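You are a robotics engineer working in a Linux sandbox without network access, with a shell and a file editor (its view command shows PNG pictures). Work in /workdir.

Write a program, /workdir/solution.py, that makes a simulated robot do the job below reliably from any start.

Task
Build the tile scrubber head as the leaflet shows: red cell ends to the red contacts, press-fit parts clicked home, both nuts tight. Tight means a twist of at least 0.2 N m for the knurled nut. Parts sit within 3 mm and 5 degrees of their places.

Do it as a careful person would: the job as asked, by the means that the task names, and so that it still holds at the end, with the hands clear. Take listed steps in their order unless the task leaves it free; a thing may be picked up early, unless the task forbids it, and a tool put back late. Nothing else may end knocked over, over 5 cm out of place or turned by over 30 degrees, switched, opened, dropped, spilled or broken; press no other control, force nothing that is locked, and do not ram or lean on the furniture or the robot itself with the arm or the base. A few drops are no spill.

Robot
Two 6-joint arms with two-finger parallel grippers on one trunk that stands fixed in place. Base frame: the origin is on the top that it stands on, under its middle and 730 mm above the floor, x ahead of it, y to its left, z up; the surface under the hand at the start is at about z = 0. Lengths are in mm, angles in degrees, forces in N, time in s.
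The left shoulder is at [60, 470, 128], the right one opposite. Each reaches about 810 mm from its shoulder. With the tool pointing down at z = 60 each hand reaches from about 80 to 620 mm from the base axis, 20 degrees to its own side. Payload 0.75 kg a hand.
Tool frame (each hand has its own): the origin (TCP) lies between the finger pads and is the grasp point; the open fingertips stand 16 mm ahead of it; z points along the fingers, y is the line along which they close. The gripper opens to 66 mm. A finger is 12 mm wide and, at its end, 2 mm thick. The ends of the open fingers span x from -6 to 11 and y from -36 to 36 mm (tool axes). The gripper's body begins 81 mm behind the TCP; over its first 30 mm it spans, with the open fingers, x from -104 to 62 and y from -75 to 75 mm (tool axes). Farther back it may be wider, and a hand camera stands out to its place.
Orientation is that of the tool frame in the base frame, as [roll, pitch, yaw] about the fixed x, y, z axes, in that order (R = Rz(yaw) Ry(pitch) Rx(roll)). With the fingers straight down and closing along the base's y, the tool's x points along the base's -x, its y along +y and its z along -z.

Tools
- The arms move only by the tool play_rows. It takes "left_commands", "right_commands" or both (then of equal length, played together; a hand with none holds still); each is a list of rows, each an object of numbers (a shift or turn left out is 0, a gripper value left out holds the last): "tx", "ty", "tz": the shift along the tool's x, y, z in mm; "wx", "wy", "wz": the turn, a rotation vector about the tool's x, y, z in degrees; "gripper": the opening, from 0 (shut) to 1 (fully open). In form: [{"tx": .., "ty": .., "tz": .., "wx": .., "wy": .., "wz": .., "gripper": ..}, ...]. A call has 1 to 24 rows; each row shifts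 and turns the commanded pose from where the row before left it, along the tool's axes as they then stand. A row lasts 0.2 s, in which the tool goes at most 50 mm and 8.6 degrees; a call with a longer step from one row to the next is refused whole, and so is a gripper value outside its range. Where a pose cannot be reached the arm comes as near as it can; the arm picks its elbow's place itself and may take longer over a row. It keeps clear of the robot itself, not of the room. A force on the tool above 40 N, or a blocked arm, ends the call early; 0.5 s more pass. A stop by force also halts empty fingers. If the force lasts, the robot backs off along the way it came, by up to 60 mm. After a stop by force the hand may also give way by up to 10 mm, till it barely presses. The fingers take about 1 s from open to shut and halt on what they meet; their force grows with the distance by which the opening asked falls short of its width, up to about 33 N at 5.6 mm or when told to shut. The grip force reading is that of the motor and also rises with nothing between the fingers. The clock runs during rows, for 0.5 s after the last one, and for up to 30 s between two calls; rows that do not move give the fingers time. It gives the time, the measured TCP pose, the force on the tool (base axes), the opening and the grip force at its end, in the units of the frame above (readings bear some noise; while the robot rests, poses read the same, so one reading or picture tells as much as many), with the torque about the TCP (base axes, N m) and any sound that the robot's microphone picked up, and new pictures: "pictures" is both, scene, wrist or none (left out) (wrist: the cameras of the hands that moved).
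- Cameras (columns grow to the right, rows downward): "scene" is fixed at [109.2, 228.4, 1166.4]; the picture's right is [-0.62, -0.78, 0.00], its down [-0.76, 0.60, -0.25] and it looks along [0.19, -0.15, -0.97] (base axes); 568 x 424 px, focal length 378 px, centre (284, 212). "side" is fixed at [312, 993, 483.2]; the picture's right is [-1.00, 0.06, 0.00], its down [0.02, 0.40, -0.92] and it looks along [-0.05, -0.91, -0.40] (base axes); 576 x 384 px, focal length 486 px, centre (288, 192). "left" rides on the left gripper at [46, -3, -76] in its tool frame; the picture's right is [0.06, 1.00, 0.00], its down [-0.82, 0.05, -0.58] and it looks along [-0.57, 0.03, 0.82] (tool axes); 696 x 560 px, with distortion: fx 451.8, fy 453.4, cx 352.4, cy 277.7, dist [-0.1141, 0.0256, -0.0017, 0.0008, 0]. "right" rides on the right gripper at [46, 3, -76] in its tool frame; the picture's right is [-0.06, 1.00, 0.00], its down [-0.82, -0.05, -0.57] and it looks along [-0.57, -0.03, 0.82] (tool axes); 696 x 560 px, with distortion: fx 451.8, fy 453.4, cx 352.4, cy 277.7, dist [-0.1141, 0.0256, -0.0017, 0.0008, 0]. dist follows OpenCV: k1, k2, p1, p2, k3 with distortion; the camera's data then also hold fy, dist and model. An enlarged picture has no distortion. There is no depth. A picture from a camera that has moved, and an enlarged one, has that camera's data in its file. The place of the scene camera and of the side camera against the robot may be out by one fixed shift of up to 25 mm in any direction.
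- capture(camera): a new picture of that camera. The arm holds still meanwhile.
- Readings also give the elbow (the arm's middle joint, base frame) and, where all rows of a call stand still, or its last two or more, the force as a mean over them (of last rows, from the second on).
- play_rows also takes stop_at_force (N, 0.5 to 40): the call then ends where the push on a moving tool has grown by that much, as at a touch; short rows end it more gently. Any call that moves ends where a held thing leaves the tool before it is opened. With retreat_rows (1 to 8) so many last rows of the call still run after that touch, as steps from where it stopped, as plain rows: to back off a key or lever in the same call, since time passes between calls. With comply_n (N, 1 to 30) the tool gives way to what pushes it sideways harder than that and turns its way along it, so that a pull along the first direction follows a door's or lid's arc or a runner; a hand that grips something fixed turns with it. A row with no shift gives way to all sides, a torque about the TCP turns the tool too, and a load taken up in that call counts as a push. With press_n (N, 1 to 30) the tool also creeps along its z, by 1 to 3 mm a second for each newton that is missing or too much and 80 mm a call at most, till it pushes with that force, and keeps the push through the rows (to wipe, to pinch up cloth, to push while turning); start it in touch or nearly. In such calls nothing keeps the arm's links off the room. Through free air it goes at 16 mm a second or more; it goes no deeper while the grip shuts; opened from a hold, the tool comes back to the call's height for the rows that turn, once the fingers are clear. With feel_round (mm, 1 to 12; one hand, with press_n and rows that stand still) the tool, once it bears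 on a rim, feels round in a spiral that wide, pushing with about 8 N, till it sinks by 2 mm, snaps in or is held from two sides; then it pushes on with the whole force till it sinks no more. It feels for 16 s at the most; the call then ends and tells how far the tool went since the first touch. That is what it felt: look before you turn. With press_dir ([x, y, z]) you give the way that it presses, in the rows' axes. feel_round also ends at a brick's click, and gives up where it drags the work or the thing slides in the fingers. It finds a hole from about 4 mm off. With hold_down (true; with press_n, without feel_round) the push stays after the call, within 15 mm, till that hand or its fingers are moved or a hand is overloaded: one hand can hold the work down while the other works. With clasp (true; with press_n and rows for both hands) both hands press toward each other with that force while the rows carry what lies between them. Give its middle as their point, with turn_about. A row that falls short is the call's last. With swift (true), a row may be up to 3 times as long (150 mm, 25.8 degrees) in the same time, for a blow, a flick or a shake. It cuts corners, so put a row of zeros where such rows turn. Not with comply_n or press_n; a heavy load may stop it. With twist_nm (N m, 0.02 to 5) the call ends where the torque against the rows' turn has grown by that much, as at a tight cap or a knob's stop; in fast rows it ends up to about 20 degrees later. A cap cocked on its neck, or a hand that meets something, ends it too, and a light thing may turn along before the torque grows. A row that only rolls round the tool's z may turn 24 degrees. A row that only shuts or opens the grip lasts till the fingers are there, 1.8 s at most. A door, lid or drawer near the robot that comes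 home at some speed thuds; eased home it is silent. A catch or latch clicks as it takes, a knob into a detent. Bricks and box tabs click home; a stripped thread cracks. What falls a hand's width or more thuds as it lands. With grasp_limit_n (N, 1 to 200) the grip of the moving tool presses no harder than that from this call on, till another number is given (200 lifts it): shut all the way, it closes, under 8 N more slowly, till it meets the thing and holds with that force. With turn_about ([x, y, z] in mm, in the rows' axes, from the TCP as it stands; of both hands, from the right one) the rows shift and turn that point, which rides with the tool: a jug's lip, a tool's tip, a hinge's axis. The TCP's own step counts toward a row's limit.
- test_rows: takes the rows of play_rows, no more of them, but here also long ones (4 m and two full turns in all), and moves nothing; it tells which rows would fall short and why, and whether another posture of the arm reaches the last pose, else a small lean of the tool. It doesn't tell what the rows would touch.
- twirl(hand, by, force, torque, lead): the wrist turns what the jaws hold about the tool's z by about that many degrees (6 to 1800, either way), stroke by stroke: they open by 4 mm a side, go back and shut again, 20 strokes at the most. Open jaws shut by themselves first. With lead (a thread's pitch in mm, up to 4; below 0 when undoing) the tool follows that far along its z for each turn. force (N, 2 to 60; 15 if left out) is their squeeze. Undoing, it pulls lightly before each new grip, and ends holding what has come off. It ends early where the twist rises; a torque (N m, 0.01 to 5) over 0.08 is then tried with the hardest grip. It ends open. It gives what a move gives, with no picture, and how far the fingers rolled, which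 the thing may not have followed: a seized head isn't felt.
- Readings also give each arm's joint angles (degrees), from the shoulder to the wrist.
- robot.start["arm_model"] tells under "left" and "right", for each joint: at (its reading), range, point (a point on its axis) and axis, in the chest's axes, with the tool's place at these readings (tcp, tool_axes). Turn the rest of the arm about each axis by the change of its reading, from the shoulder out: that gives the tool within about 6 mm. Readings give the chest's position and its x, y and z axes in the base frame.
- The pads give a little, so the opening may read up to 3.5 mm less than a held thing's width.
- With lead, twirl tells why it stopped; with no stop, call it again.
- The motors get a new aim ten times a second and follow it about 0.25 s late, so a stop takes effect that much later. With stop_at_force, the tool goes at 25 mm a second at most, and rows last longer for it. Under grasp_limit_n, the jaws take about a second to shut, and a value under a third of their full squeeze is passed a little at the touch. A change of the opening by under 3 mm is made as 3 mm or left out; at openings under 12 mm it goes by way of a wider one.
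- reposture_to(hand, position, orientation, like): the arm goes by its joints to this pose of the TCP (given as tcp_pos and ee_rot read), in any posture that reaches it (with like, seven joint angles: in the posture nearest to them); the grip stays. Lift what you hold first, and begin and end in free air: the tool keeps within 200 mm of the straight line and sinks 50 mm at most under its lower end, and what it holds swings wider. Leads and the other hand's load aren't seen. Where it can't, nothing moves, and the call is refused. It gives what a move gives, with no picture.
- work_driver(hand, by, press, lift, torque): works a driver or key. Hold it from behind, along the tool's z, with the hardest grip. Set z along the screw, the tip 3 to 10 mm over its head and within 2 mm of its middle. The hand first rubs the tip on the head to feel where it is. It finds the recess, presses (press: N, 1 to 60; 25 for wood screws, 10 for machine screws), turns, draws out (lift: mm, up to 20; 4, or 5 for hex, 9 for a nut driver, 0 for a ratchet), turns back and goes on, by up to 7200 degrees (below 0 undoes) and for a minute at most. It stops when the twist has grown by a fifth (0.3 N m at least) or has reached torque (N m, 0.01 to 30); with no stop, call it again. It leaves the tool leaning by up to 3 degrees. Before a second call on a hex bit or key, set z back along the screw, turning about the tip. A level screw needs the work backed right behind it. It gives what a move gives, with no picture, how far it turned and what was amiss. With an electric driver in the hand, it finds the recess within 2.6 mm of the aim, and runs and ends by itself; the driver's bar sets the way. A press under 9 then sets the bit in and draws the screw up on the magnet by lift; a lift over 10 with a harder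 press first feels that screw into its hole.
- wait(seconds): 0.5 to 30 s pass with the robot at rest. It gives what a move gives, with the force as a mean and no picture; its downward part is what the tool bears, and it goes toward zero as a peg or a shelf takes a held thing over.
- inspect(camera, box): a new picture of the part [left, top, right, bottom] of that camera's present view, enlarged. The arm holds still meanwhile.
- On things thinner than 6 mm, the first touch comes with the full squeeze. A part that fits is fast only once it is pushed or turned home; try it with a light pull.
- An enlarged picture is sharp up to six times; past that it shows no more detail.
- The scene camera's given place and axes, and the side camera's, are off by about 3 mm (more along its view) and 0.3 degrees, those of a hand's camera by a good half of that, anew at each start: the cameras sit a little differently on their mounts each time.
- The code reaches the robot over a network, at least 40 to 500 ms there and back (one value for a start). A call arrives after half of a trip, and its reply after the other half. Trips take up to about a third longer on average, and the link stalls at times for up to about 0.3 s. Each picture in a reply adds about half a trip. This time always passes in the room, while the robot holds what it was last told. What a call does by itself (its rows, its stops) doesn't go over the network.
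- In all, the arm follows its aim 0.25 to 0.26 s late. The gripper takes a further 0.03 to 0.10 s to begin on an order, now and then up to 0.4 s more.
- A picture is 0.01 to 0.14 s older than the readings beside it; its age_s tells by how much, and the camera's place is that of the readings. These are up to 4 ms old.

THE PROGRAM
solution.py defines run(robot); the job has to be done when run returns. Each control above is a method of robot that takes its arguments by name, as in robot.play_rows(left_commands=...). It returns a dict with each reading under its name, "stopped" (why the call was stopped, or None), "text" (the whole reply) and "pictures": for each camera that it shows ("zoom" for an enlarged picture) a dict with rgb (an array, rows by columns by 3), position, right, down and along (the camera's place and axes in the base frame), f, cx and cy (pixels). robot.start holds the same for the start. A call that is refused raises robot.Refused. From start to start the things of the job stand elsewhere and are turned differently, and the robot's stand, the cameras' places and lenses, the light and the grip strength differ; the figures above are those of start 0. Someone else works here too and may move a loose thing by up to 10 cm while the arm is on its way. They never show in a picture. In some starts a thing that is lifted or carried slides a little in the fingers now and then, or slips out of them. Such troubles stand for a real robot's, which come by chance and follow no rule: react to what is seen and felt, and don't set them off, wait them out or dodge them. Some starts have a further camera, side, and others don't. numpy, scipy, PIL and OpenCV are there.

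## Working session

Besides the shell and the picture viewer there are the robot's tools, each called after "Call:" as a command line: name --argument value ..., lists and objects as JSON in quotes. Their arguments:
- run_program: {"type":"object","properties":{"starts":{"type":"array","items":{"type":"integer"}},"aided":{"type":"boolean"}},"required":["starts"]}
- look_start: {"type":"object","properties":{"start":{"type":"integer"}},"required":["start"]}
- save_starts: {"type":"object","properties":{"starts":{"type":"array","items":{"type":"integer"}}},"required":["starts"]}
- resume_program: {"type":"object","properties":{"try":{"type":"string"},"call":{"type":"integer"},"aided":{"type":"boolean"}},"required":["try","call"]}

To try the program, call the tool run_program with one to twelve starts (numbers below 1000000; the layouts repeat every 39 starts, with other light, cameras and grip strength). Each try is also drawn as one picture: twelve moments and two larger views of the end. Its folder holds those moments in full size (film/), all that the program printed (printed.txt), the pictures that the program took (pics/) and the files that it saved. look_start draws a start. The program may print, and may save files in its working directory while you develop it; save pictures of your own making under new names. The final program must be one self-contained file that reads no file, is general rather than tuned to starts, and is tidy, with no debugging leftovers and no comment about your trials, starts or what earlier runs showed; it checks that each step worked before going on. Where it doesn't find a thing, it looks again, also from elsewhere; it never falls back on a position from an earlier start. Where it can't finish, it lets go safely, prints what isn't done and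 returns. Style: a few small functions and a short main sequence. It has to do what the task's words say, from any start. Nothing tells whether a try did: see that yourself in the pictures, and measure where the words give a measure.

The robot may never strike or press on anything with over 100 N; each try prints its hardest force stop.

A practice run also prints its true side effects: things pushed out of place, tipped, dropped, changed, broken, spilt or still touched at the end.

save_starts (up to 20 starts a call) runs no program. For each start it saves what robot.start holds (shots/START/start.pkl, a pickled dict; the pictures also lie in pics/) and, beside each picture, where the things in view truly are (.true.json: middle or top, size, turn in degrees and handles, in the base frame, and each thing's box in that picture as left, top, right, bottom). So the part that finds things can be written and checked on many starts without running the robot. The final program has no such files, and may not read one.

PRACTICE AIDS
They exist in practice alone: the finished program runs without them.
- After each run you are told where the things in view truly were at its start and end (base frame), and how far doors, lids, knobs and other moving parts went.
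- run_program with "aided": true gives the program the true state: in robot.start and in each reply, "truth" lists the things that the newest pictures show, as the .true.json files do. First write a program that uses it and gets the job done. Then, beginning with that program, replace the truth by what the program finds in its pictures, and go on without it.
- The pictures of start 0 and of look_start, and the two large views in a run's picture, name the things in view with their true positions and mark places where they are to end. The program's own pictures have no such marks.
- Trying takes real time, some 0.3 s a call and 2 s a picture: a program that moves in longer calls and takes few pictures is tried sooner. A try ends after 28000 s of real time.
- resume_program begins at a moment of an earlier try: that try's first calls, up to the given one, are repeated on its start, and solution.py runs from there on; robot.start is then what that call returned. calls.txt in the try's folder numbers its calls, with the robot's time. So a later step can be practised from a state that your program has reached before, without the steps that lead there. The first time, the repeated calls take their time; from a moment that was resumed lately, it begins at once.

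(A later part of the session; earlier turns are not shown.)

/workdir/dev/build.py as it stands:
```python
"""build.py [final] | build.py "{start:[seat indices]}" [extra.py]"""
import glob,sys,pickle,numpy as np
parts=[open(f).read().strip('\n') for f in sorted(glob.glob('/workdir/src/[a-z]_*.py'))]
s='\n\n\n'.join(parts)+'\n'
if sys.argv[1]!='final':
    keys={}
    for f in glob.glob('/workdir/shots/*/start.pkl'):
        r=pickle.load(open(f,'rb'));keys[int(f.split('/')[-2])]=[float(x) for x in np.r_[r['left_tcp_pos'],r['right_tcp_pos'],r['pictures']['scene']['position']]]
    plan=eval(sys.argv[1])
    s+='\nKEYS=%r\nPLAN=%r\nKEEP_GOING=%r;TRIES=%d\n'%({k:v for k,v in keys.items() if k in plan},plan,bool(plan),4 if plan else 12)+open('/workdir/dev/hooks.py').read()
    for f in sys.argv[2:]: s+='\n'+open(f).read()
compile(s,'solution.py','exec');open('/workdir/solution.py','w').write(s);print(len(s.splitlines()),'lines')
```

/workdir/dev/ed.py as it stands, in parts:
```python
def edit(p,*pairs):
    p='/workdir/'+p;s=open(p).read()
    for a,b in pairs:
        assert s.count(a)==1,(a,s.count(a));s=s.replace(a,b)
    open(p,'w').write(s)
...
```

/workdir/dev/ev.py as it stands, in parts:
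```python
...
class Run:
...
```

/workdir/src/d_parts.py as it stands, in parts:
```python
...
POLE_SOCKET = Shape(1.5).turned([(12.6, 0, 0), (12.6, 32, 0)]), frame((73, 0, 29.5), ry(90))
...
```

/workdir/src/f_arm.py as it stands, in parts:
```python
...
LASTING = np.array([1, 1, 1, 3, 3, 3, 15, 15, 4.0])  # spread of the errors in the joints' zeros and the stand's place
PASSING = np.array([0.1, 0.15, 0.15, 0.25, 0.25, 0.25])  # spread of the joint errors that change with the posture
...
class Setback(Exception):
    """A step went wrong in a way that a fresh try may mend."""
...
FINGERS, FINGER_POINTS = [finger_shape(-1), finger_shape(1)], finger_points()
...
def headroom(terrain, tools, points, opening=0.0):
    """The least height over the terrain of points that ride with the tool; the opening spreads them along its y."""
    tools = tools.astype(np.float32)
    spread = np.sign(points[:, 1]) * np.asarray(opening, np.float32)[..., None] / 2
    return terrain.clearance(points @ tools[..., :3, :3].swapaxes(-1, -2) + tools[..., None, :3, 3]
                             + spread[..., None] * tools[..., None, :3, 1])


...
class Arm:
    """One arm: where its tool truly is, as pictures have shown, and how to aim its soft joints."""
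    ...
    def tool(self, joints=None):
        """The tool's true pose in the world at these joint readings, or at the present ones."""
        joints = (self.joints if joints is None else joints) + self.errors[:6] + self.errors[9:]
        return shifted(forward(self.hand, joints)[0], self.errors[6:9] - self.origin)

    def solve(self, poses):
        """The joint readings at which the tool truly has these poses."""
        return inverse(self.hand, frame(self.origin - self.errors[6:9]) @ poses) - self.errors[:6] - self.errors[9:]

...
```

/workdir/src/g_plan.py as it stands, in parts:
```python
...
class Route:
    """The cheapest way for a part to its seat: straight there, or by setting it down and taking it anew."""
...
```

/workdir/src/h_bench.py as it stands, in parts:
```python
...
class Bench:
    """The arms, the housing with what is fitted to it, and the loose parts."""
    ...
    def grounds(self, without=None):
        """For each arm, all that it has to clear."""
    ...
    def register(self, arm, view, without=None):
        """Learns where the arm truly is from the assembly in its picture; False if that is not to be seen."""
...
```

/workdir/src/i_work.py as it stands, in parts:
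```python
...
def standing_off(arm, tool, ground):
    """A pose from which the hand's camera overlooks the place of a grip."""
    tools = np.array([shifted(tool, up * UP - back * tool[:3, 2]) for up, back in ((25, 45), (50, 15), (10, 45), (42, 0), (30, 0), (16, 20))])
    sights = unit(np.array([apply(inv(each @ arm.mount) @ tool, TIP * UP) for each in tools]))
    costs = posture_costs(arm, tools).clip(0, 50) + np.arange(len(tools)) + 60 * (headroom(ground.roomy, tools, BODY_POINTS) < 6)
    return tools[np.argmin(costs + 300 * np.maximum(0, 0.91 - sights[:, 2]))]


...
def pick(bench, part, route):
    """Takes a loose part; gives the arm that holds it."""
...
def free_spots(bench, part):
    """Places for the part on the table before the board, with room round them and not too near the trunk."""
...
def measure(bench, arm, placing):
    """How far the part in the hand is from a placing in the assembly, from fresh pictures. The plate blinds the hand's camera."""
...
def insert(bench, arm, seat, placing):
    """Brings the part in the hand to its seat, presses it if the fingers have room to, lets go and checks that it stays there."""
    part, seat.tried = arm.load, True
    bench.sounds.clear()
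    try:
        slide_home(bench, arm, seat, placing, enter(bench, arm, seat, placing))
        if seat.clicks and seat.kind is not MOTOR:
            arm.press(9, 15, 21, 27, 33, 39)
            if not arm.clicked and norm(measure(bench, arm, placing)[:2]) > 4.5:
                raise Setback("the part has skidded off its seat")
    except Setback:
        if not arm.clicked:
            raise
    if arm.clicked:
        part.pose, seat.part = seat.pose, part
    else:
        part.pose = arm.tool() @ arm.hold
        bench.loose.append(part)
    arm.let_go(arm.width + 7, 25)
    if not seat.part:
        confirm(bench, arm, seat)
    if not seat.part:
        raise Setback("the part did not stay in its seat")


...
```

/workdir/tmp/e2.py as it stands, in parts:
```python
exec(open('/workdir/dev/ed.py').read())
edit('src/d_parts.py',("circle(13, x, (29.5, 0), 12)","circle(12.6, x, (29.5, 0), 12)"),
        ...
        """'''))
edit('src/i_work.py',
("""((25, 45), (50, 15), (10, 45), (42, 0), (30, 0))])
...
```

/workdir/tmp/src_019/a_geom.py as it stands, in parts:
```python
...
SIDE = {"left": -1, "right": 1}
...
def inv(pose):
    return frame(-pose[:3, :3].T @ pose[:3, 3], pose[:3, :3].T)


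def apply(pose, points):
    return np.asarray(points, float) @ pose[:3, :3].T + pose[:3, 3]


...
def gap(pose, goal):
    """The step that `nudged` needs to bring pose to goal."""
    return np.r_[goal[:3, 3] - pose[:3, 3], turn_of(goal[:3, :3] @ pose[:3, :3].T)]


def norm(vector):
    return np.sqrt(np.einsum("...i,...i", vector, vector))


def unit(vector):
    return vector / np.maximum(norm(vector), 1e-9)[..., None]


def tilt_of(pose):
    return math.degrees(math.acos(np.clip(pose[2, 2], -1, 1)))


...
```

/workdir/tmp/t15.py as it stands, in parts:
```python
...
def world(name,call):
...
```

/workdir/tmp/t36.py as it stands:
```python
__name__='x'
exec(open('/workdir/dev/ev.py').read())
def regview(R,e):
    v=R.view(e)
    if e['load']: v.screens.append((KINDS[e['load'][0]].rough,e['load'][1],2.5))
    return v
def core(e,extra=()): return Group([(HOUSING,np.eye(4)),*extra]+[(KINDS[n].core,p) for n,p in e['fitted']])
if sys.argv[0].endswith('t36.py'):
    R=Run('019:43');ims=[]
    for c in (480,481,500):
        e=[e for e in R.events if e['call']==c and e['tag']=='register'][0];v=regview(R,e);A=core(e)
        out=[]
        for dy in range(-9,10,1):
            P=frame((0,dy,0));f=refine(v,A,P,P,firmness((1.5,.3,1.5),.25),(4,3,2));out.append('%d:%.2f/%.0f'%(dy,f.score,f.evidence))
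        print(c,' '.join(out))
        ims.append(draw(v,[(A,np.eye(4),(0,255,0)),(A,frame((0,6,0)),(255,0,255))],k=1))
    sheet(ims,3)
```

```bash
cd /workdir; sed -i 's/4 if plan else 12/4 if plan else 15/' dev/build.py; python3 dev/build.py "{}"; awk '$1>=36 && $1<=58' runs/018_start21/trace.txt | grep -v "register\|STOPPED" | cut -c1-150 | head -24; (timeout 560 python3 dev/fake.py 0 1 2 3 4 > tmp/fake_a.txt 2>&1 &)
cat > tmp/t39.py <<'E'
exec(open('/workdir/tmp/t36.py').read().split("if sys.argv[0]")[0])
def rerun(R,e,prev,extra):
    b=Bench.__new__(Bench);b.tones={h:1 for h in SIDE};b.assembly=lambda w=None:core(e,extra)
    a=Arm.__new__(Arm);a.hand=e['hand'];a.side=SIDE[a.hand];a.origin=e['origin'];a.joints=e['joints'];a.width=e['width'];a.mount=R.mounts[a.hand]
    kept=np.r_[np.ones(9),np.full(6,.9*math.exp(-norm(e['joints']-prev['joints'])/20))];a.errors=prev['errors']*kept;a.spread=prev['spread']*np.outer(kept,kept)+np.diag((1-kept**2)*np.r_[LASTING,PASSING]**2)
    T=a.tool();e2=dict(e,tool=T,load=e['load'] and (e['load'][0],T@inv(e['tool'])@e['load'][1]));v=regview(R,e2);v.pose=T@a.mount
    ok=b.register(a,v);return ok,gap(e['tool'],a.tool())[:3],gap(e['tool'],T)[:3]
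for name in sys.argv[1:]:
    R=Run(name);last={};n=0;out=[]
    for e in R.events:
        if e['tag']=='register' and e['load'] and e['load'][0]=='knurled nut' and e['hand'] in last and e['call']-last[e['hand']]['call']>=1 and (norm(e['joints']-last[e['hand']]['joints'])>10 or name=='019:43' and n<8):
            r0=rerun(R,e,last[e['hand']],[]);r1=rerun(R,e,last[e['hand']],[POLE_SOCKET]);n+=1
            print(name,e['call'],'x%.0f'%e['load'][1][0,3],'prior',r0[2].round(1),'old',r0[0],r0[1].round(1),'new',r1[0],r1[1].round(1),flush=True)
        last[e['hand']]=e
E
python3 tmp/t39.py 019:43 019:32 019:33 019:34 019:35 019:36 019:38 019:39 019:41 019:60 019:67 2>&1 | cut -c1-150 | head -50
```

```text
2274 lines
  36  117.1   fingers 30 -> 30.0 tip [-208.1 -156.4   -0.9]
  38  119.5   fingers 0 -> 18.9 tip [-205.8 -154.5  -11.7]
  39  121.9   let go None w18.9
  39  121.9   hold s0.78 e37 slid [-1.3  0.1  1.6 -0.1 -1.1 -0. ] at [-222.4 -145.7   11. ] ax [ 50.5 -27.1] F [-0.1  0.9 -9.3] w18.9
  39  121.9   flipped e5 
  39  121.9  place STAGE tilt 0 tooltilt 46 q [ 97.  16. 124. -59.  61. -44.]
  40  127.8   hold s0.81 e37 slid [ 1.3 -0.1 -1.7 -0.5  1.9  0.3] at [-214.4 -150.2   -4.1] ax [-1.9  0.1] F [-2.3  0.9  5.2] w18.9
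  42  132.9   let go 33 w33.0
  43  138.4   sight fuse True T m1.59 s0.82 tilt 0 [-208.  -149.    -3.9] moved [4.  1.  0.1] turned 0 arm [-0.3  0.3 -1.8  0.1  0.   0. ]
  43  138.4  grip right w14 tooltilt 38 q [ 75.  35.  85. -12.  98. -12.]
  44  141.6   sight fuse True  m1.36 s0.83 tilt 0 [-208.3 -150.    -4.1] moved [-0.3 -1.  -0.2] turned 0 arm [ 0.1 -0.2  0.6 -0.1 -0.  -0. ]
  45  142.9   fingers 24 -> 24.0 tip [-207.5 -150.5   12.9]
  47  145.2   fingers 0 -> 12.9 tip [-208.7 -151.8    2.1]
  48  147.7   let go None w12.9
  48  147.7   hold s0.81 e27 slid [ 0.1 -0.1 -0.1 -0.2 -0.1 -0.2] at [-207.1 -149.1    6.7] ax [-0.1 -0.3] F [-0.1  2.3 -7.4] w12.9
  48  147.7   flipped e5 
  48  147.7  place SEAT tooltilt 38 q [ 49.  51.  46.  27.  57. 129.]
  50  156.1   hold s0.82 e28 slid [ 0.3 -0.  -0.5 -0.1  0.2 -0. ] at [44.6 81.9 46.3] ax [-0.8 -1.1] F [-15.1 -16.1  -1.2] w12.9
  50  156.1   off [0.4 3.6 9.8]
  51  158.5   stroke from [0.2 3.4 4.7] to [ 0.7 -1.8 -0.8] [-0.4 -0.3  0.1]
  51  158.5   hold s0.84 e29 slid [-0.2  0.  -0.  -0.  -0.4 -0. ] at [44.8 76.6 41.1] ax [-0.6  0.4] F [2.8 3.1 3.8] w12.9
  51  158.5   off [ 0.6 -1.4  4.6]
  52  160.9   stroke from [ 0.4 -1.9 -0.5] to [-1.1 -1.7 -3.5] [-0.4  0.3  0. ]
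  52  160.9   hold s0.84 e29 slid [-0.1  0.  -0.   0.  -0.2 -0. ] at [43.1 76.6 38.2] ax [0.1 0.2] F [-15.5 -17.2  -0.2] w12.9
019:43 391 x-54 prior [-1.3  0.3  0.6] old True [-0. -0. -0.] new True [-0. -0. -0.]
019:43 392 x-56 prior [-0.2  0.2  0.2] old True [0. 0. 0.] new True [0. 0. 0.]
019:43 393 x-55 prior [ 0.  -0.1  0.1] old True [0. 0. 0.] new True [0. 0. 0.]
019:43 480 x58 prior [ 0.9 -4.4  2.1] old True [ 0.  0. -0.] new True [ 0.4 -5.4  1.2]
019:43 481 x56 prior [-0.1 -0.4 -0.5] old True [0. 0. 0.] new True [ 0. -0. -0.]
019:43 482 x56 prior [-0.2  0.  -0.4] old True [0. 0. 0.] new True [0. 0. 0.]
019:43 483 x56 prior [-0.2 -0.4 -0.1] old True [0. 0. 0.] new True [0. 0. 0.]
019:43 485 x56 prior [0.2 0.1 1.4] old True [ 0. -0.  0.] new True [ 0. -0.  0.]
019:43 602 x58 prior [-0.2  6.   0.2] old True [0. 0. 0.] new True [0.  0.1 0.2]
019:32 280 x-56 prior [-0.6  1.9 -0.4] old True [0. 0. 0.] new True [0. 0. 0.]
019:32 371 x55 prior [ 0.2  0.6 -0. ] old True [-0. -0.  0.] new True [ 0.   0.  -0.1]
019:33 290 x-54 prior [-0.6  0.6  1.1] old True [0. 0. 0.] new True [0. 0. 0.]
019:33 370 x57 prior [-0.5 -0.2 -0.1] old True [ 0.  0. -0.] new True [0.  0.  0.1]
019:34 246 x-53 prior [-1.2  1.6  0.8] old True [0. 0. 0.] new True [0. 0. 0.]
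019:34 328 x55 prior [ 0.6 -1.8  0.8] old True [0. 0. 0.] new True [ 0.  -0.1 -0.2]
019:35 341 x-57 prior [ 0.7  0.2 -1.2] old True [-0. -0. -0.] new True [-0. -0. -0.]
019:35 428 x56 prior [ 0.5  3.  -0.3] old True [0. 0. 0.] new True [ 0.   0.1 -0. ]
019:36 244 x-55 prior [-1.1  1.5  0.3] old True [0. 0. 0.] new True [0. 0. 0.]
019:36 316 x56 prior [ 0.7  1.6 -0.2] old True [-0. -0.  0.] new True [ 0.   0.9 -0.7]
019:38 237 x-53 prior [-1.5  1.2  1.3] old True [0. 0. 0.] new True [0. 0. 0.]
019:38 335 x57 prior [-0.2 -0.1 -0.6] old True [-0. -0.  0.] new True [-0. -0.  0.]
019:39 620 x-55 prior [-1.  -0.8  0.4] old True [0. 0. 0.] new True [0. 0. 0.]
019:39 700 x54 prior [1.3 0.6 0.2] old True [0. 0. 0.] new True [-0.  -0.1  0.3]
019:41 367 x-52 prior [-1.   0.6  0.4] old True [0. 0. 0.] new True [0. 0. 0.]
019:41 465 x58 prior [-0.4 -0.1  0.5] old True [-0. -0.  0.] new True [0.  0.1 0.1]
019:60 321 x-58 prior [ 0.5  1.  -0.7] old True [ 0. -0.  0.] new True [ 0. -0.  0.]
019:60 402 x55 prior [ 2.3 -1.2 -0. ] old True [0. 0. 0.] new True [ 0.1  0.8 -0.8]
019:67 262 x-53 prior [-1.1  0.4 -0. ] old True [0. 0. 0.] new True [0. 0. 0.]
019:67 331 x53 prior [ 1.3 -2.1  1.6] old True [-0.  0.  0.] new True [ 0. -0. -0.]
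```

```bash
cd /workdir; awk '$1>=53 && $1<=64' runs/018_start21/trace.txt | grep -v "register\|STOPPED" | cut -c1-150 | head -24; grep -h -B1 "skidded" runs/019_start*/trace.txt | cut -c1-100 | head; echo; for d in runs/019_start*; do grep -v "register\|STOPPED\|hold\|in dip" $d/trace.txt | grep -A1 "dip 1.0" | grep " off " ; done | cut -c1-60 | head -30; t(){ awk -v a=$2 -v b=$3 '$1>=a && $1<=b' runs/019_start$1/trace.txt | grep -v "STOPPED\|stroke\|register True s0.[6-9]" | cut -c1-150; echo; }; t 38 455 480 | head -14
```

```text
  53  163.3   stroke from [-1.3 -1.9 -3.4] to [-1.3 -1.8 -6.9] [-0.4  0.2  0.1]
  53  163.3   hold s0.86 e30 slid [ 0.  -0.  -0.  -0.   0.1 -0. ] at [43.3 76.9 34.8] ax [-0.1 -0.1] F [-12.7 -13.1  -1.7] w12.9
  53  163.3   off [-0.7 -1.2 -1.6]
  54  165.7   stroke from [-1.1 -1.6 -6.7] to [-1.2 -0.6 -5.5] [-0.1  0.  -0.3]
  54  165.7   hold s0.85 e29 slid [-0.   0.   0.1 -0.   0.   0. ] at [43.3 77.9 35.8] ax [-0.3 -0.3] F [-15.  -17.   -1.5] w12.9
  54  165.7   off [-0.8 -0.2 -0.6]
  54  165.7  lined up h -0.6
  55  167.9   dip 7.4 push 2 went [ 0.3  0.3 -1.8] F [12.8 14.2 11.7]
  55  167.9   hold s0.85 e30 slid [ 0.   0.  -0.  -0.   0.1 -0. ] at [43.4 78.6 34.3] ax [ 0.1 -0.5] F [12.8 14.2 11.7] w12.9
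  55  167.9   off [-0.5  0.4 -2.2]
  56  169.3   dip 1.0 push 9 went [-0.2 -0.2 -0. ] F [10.9 11.6 11.6]
  57  170.4   dip 1.0 push 15 went [-0.9 -1.5 -0. ] F [12.  15.3 16.8]
  58  171.5   dip 1.0 push 21 went [-1.6 -2.2 -0.1] F [18.6 20.5 23.9]
  59  173.0 SETBACK in dip stopped in row 3 (right hand): the force on the tool passed its limit at 40 N (the reading
  60  174.5   dip 1.0 push 33 went [-1.6 -4.7  0. ] F [15.2 16.4 23.7]
  61  175.8 SETBACK in dip stopped in row 3 (right hand): the force on the tool passed its limit at 40 N (the reading
  62  178.5   let go 20 w19.8
  62  178.5   UNSEEN s0.32 e4 [ 1.3  0.2  6.3 -0.4  2.   0. ]
  62  178.5 SETBACK in insert the part did not stay in its seat
  63  182.4   let go 28 w27.9
  98  260.3   off [-2.4 -1.   4. ]
  98  260.3 SETBACK in insert the part has skidded off its seat
--
 238  681.2   off [-2.8 -0.  -4.2]
 238  681.2 SETBACK in insert the part has skidded off its seat
--
 529 1451.7   off [0.7 2.2 3.6]
 529 1451.7 SETBACK in insert the part has skidded off its seat

  74  234.4   off [-0.4 -0.8  4.6]
 204  617.4   off [-0.7  0.  -0. ]
  64  166.3   off [-0.8 -0.2  2.2]
 132  344.5   off [-0.6  1.   4.4]
 162  461.1   off [-0.5  0.5  2.6]
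  98  260.3   off [-2.4 -1.   4. ]
 238  681.2   off [-2.8 -0.  -4.2]
 252  712.0   off [-0.9 -0.1 -0.2]
 529 1451.7   off [0.7 2.2 3.6]
  70  177.3   off [ 0.  -0.2  3.9]
 235  488.8   off [-0.2 -1.4  4.9]
 537 1111.0   off [-0.9  0.5 -0.6]
 107  275.4   off [-1.4 -0.   5.3]
 140  345.4   off [-0.7 -0.2  2.4]
 240  610.5   off [-0.1 -0.3  1.5]
 111  267.8   off [-0.1  0.5  3.8]
 455 1217.5   dip 1.0 push 9 went [ 0.2 -0.2 -0.3] F [ 3.9 -6.6 15.6]
 456 1218.8 HEARD snap
 456 1218.8   dip 1.0 push 15 went [-0.4 -0.1 -1. ] F [-4.2  8.  12.2]
 457 1221.8   let go 28 w27.7
 457 1221.8 PART 18 brush lock cpu 173
 458 1226.1   sight brush lock True T m2.11 s0.74 tilt 177 [177.7 279.9  -7.9] moved [ -5.2   0.4 -10.3] turned 149 arm [0. 0. 0. 0. 0. 0.]
 459 1233.2 overlook [177.7 279.9  -7.9] 190 left
 459 1233.2   sight brush lock True T m1.40 s0.57 tilt 26 [181.7 279.9   5.3] moved [ 3.9  0.  13.2] turned -151 arm [0. 0. 0. 0. 0. 0.]
 459 1233.2 SETBACK in approach no hand can take the part where it lies
 460 1237.5   let go 74 w65.8
 476 1246.9 survey origin [345.1 -47.4  17. ] missing [] inside [] scene moved [-1.2 -1.2  0.   0.  -0.  -0.6]
 476 1246.9 PART 18 brush lock cpu 177
 477 1258.2   sight brush lock True T m1.94 s0.63 tilt 26 [182.1 279.7   4.4] moved [ 0.5 -2.4  2.2] turned -2 arm [0. 0. 0. 0. 0. 0.]
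 477 1258.2  grip left w21 tooltilt 9 q [  31.   40.   68.  -11.   73. -134.]
```

```bash
cd /workdir; cat > tmp/e3.py <<'E'
exec(open('/workdir/dev/ed.py').read())
edit('src/i_work.py',("""            if not arm.clicked and norm(measure(bench, arm, placing)[:2]) > 4.5:
                raise Setback("the part has skidded off its seat")
""","""            miss = np.zeros(3) if arm.clicked else measure(bench, arm, placing)
            if norm(miss[:2]) > 3.5 or miss[2] < -2.5:
                raise Setback("the part has skidded off its seat")
"""))
E
python3 tmp/e3.py; python3 dev/build.py "{}"; cat tmp/fake_a.txt | grep -c "" ; grep "Traceback\|^ end\|Error" tmp/fake_a.txt | cut -c1-200 | head; cat > tmp/t40.py <<'E'
exec(open('/workdir/tmp/t15.py').read())
for name,c in (('019:41',28),('019:43',224),('019:37',26)):
    R,e,b,part=world(name,c);seat=next(s for s in b.seats if s.kind is part.kind and not s.part)
    route=Route(seat,b.grounds(part),free_spots(b,part))
    for k in range(3):
        cost,a,tool,w=route.pick(part.pose);so=standing_off(a,tool,b.grounds()[a])
        print(name,'%.1f'%cost,a.hand,w,'tilt %.0f'%(180-tilt_of(tool)),a.solve(tool).round(),'room',headroom(route.grounds[a].roomy,tool,FINGER_POINTS,w+22).round(),'standoff',(so-tool)[:3,3].round(),unit(apply(inv(so@a.mount),part.middle)).round(2));seat.past_grips.append(tool)
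E
python3 tmp/t40.py 2>&1 | tail -12 | cut -c1-200
```

```text
2275 lines
114
 end t=950 calls 387 cpu 29
019:41 21.2 left 20 tilt 52 [ 72.  33.  97. -48.  83. 136.] room -50.0 standoff [-27. -23.  37.] [-0.   -0.34  0.94]
019:41 24.2 left 20 tilt 8 [ 46.  19. 103.   9.  61. -96.] room -15.0 standoff [ 5.  4. 70.] [ 0.   -0.39  0.92]
019:41 24.5 left 20 tilt 8 [ 44.  19. 103.   9.  61.  83.] room -2.0 standoff [ 5.  4. 70.] [-0.   -0.32  0.95]
019:43 16.7 left 16.6 tilt 60 [ -24.   44.   84.   55.   86. -136.] room 3.0 standoff [ 0. 39. 32.] [ 0.   -0.38  0.92]
019:43 21.7 left 16.6 tilt 60 [ -24.   44.   84.   55.   86. -136.] room 3.0 standoff [ 0. 39. 32.] [ 0.   -0.38  0.92]
019:43 23.1 left 16.6 tilt 38 [-19.  34.  90.  41.  70.  52.] room 1.0 standoff [-1. 28. 61.] [ 0.   -0.26  0.97]
019:37 26.5 left 20 tilt 15 [ 42.  58.  32.   3.  75. -20.] room -10.0 standoff [-6. 10. 68.] [-0.   -0.36  0.93]
019:37 31.5 left 20 tilt 15 [ 42.  58.  32.   3.  75. -20.] room -10.0 standoff [-6. 10. 68.] [-0.   -0.36  0.93]
019:37 36.5 left 20 tilt 15 [ 42.  58.  32.   3.  75. -20.] room -10.0 standoff [-6. 10. 68.] [-0.   -0.36  0.93]
```

```bash
cd /workdir; grep "Traceback\|^ end\|Error" tmp/fake_a.txt | head; pgrep -af fake.py | head -3; ls runs | tail -15; wc -l src/*.py solution.py
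```

```text
 end t=950 calls 387 cpu 29
20478 timeout 560 python3 dev/fake.py 0 1 2 3 4
018_start29
018_start30
018_start31
019_start32
019_start33
019_start34
019_start35
019_start36
019_start37
019_start38
019_start39
019_start41
019_start43
019_start60
019_start67
   122 src/a_geom.py
   140 src/b_shape.py
   221 src/c_view.py
   169 src/d_parts.py
   186 src/e_find.py
   360 src/f_arm.py
   148 src/g_plan.py
   318 src/h_bench.py
   419 src/i_work.py
    65 src/z_main.py
  2275 solution.py
  4423 total
```

```bash
cd /workdir; cat src/g_plan.py
```

```text
# ---------------------------------------------------------------- choosing grips

Grips = collections.namedtuple("Grips", "poses widths costs")  # poses of the tool in the part's frame
REGRIP = 7.0
SLANTS = np.array([frame((PAD, 0, TIP - 5 - 0.1 * abs(roll)), rx(roll) @ rz(spin)) @ frame((-PAD, 0, 5 - TIP))
                   for roll in range(-20, 21, 10) for spin in range(-20, 21, 10)])


class Ground:
    """The terrain that a hand has to clear, with a tight, a roomy and a wide margin."""

    def __init__(self, terrain):
        self.tight, self.roomy = terrain.grown(2), terrain.grown(6)

    def wide(self):
        return self.roomy.grown(10)


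@functools.cache
def grips_of(kind):
    """All ways to hold a part by its handles; the cost grows as the pads' hold gets shorter."""
    found = []
    for handle in kind.handles:
        length = handle.high - handle.low
        anchors = [*np.linspace(handle.low + 3.5, handle.high - 3, 2 + (length > 12)), *[handle.low - 1, handle.high + 1] * (length < 9)]
        fingers = FINGER_POINTS + np.outer(np.sign(FINGER_POINTS[:, 1]), (0, handle.width / 2 + 1.5, 0))
        for pitch, anchor, depth in itertools.product(np.arange(-180, 180, 7.5), anchors, (2.2, 6)):
            tool = frame(anchor * UP, ry(180 + pitch)) @ frame((-PAD, 0, depth - TIP))
            x, _, z = apply(inv(tool), np.outer(np.arange(handle.low + 0.25, handle.high, 0.5), UP)).T
            hold = 0.5 * np.sum((z < TIP) & (z > -TIP) & (np.abs(x - PAD) < 5 + 0.18 * (TIP - z)))
            tool = handle.pose @ tool
            if hold > 3.5 and kind.rough.depth_of(apply(tool, fingers)).max() < -0.6:
                shallow = depth < 3 and abs(math.sin(math.radians(pitch))) > 0.3
                beyond = not handle.low < anchor < handle.high
                found.append((tool, handle.width, handle.cost + 5 * max(0, 1 - hold / 12) ** 2 + shallow + 1.5 * beyond))
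    return Grips(*map(np.array, zip(*found)))


def slanted(grips):
    """Each grip with each of the slants, for a part that lies where no square grip reaches it."""
    poses = (grips.poses[:, None] @ SLANTS).reshape(-1, 4, 4)
    amiss = norm(norm(SLANTS[:, :3, :3] - np.eye(3)))
    return Grips(poses, np.repeat(grips.widths, len(SLANTS)), (grips.costs[:, None] + 12 * amiss).ravel())


def posture_costs(arm, tools, spare=0):
    """How awkward each tool pose is for the arm; infinite unless its joints have so many degrees to spare."""
    joints = arm.solve(tools)
    crowding = np.maximum(0, 1 - np.minimum(joints - LOWEST, HIGHEST - joints) / 15)
    skyward = np.maximum(0, tools[..., 2, :3] @ arm.mount[:3, 2] + 0.6)
    costs = 2 * (crowding ** 2).sum(axis=-1) + (joints[..., 3] / 50) ** 2 + 3 * skyward + (tools[..., 2, 1] / 0.3) ** 2
    return np.where((crowding < 1 - spare / 15).all(axis=-1), costs, np.inf)


def grip_costs(arm, kind, placings, grips, ground, seat=None, slack=0.0, spare=0):
    """For each placing (they differ in yaw and place only) and each grip: the least cost, and the spin that has it."""
    local = kind.spins[:, None] @ grips.poses
    first, widths = placings[0] @ local, np.broadcast_to(grips.widths, local.shape[:2])
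    usable = (first[..., 2, 2] < -0.46) & (np.abs(first[..., 2, 1]) < 0.36)
    own = Terrain([(kind.rough, placings[0])]).grown(2 * (slack < 2))
    usable[usable] = np.minimum(headroom(own, first[usable], FINGER_POINTS, widths[usable] + 12),
                                headroom(own, first[usable], BODY_POINTS)) > 0.7 - slack
    tools = placings[:, None] @ local[usable]
    tilts = np.degrees(np.arccos(np.minimum(-tools[..., 2, 2], 1)))
    above = frame(UP * (seat.depth + 22 - 5 * slack if seat else 30)) @ tools
    costs = (posture_costs(arm, tools, spare) + posture_costs(arm, above, spare)) / 2 + (tilts / 30) ** 2
    if seat:
        costs += (tilts / 30) ** 2 + (np.maximum(0, tilts - 25) / 8) ** 2 + (np.maximum(0, 50 - arm.solve(tools)[..., 2]) / 10) ** 2
        costs += 30 * (kind is NUT) * np.maximum(0, tools[..., 2, :3] @ arm.mount[:3, 2] + 0.8)  # a nut is best seen from straight above
    reached = np.isfinite(costs)
    tools, openings = tools[reached], np.broadcast_to(widths[usable] + (5 if seat else 10), costs.shape)[reached]
    height = np.minimum(headroom(ground.tight, tools, FINGER_POINTS, openings), headroom(ground.roomy, tools, BODY_POINTS))
    room = headroom(ground.roomy, tools, FINGER_POINTS, openings)
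    cramped = 1.5 * (room < np.minimum(height - 1, 2)) + 4 * (room < -15) * (seat is None)
    hemmed_in = headroom(ground.wide, tools, BODY_POINTS[::3]) < -100
    costs[reached] += np.where(height > 0.7 - slack, cramped + 4 * hemmed_in + 0.8 * np.maximum(0, 2.5 - height), np.inf)
    table = np.full((len(placings), *usable.shape), np.inf)
    table[:, usable] = costs
    return table.min(axis=1), table.argmin(axis=1)


class Route:
    """The cheapest way for a part to its seat: straight there, or by setting it down and taking it anew."""

    def __init__(self, seat, grounds, spots):
        self.seat, self.kind, self.grounds = seat, seat.kind, grounds
        self.grips = grips_of(self.kind)
        self.final = {arm: self.costs(arm, seat.pose[None], seat=seat)[0][0] for arm in grounds}
        self.stages = [np.vstack([posed(self.kind, spot, self.kind.headings(rest, 30)) for spot in spots]) for rest in self.kind.rests]
        for placings in self.stages:
            placings[:, 2, 3] += TABLE - apply(placings[0], self.kind.corners)[:, 2].min()
        self.visits = np.zeros(sum(map(len, self.stages)))

    def costs(self, arm, placings, grips=None, ground=None, **options):
        return grip_costs(arm, self.kind, placings, grips or self.grips, ground or self.grounds[arm], **options)

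    def tables(self):
        """For each arm, the cost of each grip at each placing on a free spot; one that is only just possible is dearer."""
        def table(arm, **options):
            return np.vstack([self.costs(arm, placings, **options)[0] for placings in self.stages])

        return {arm: np.minimum(table(arm) + 10, table(arm, ground=Ground(ground.tight.grown(3)), spare=5)) for arm, ground in self.grounds.items()}

    def onward(self):
        """The cost that remains with each grip of each arm, and from each placing on a free spot; one that was tried before is dearer."""
        held = self.final
        for _ in range(3):
            lying = REGRIP + 15 * self.visits + np.min([table + self.grips.costs + held[arm] for arm, table in self.tables.items()], axis=(0, 2))
            held = {arm: np.minimum(self.final[arm], (table + lying[:, None]).min(axis=0)) for arm, table in self.tables.items()}
        return held, lying

    def pick(self, pose, favourite=None, loyalty=3.0):
        """Cost, arm, tool pose and width of the best grip on a part at this pose.

        A grip that was tried before is dearer. One like the favourite (arm, tool pose) is cheaper; its arm counts as much as loyalty.
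        """
        def best(grips, remaining, slack=0.0):
            options = []
            for arm in self.grounds:
                (costs,), (spins,) = self.costs(arm, pose[None], grips, slack=slack)
                tools = pose @ self.kind.spins[spins] @ grips.poses
                total = costs + grips.costs + np.repeat(remaining[arm], len(costs) // len(remaining[arm]))
                total += 5 * sum(norm(norm((tools - past)[:, :3] / (0.3, 0.3, 0.3, 15))) < 1.5 for past in self.seat.past_grips)
                if favourite:
                    total += loyalty * (arm is not favourite[0]) + np.minimum(norm(norm(tools[:, :3, :3] - favourite[1][:3, :3])), 1)
                options.append((total.min(), arm, tools[total.argmin()], grips.widths[total.argmin()]))
            return min(options, key=lambda option: option[0])

        choice = best(self.grips, self.final)
        if choice[0] > REGRIP + 5:
            choice = best(self.grips, self.onward()[0])
        return choice if np.isfinite(choice[0]) else best(slanted(self.grips), self.onward()[0], 1.0)

    def place(self, arm):
        """Where the part in this hand goes next, and whether that is its seat."""
        grip = Grips(inv(arm.hold)[None], np.array([arm.width + 1]), None)
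        (cost,), (spin,) = self.costs(arm, self.seat.pose[None], grip, seat=self.seat, slack=4.0)
        if cost[0] > REGRIP + 4:
            costs, spins = (np.concatenate(column)[:, 0] for column in zip(*(self.costs(arm, p, grip, slack=2.5) for p in self.stages)))
            costs = costs + self.onward()[1]
            if costs.min() < cost[0]:
                self.visits[costs.argmin()] += 1
                return np.vstack(self.stages)[costs.argmin()] @ self.kind.spins[spins[costs.argmin()]], False
        if not np.isfinite(cost[0]):
            raise Setback("there is no way to set the part down as it is held")
        return self.seat.pose @ self.kind.spins[spin[0]], True
```

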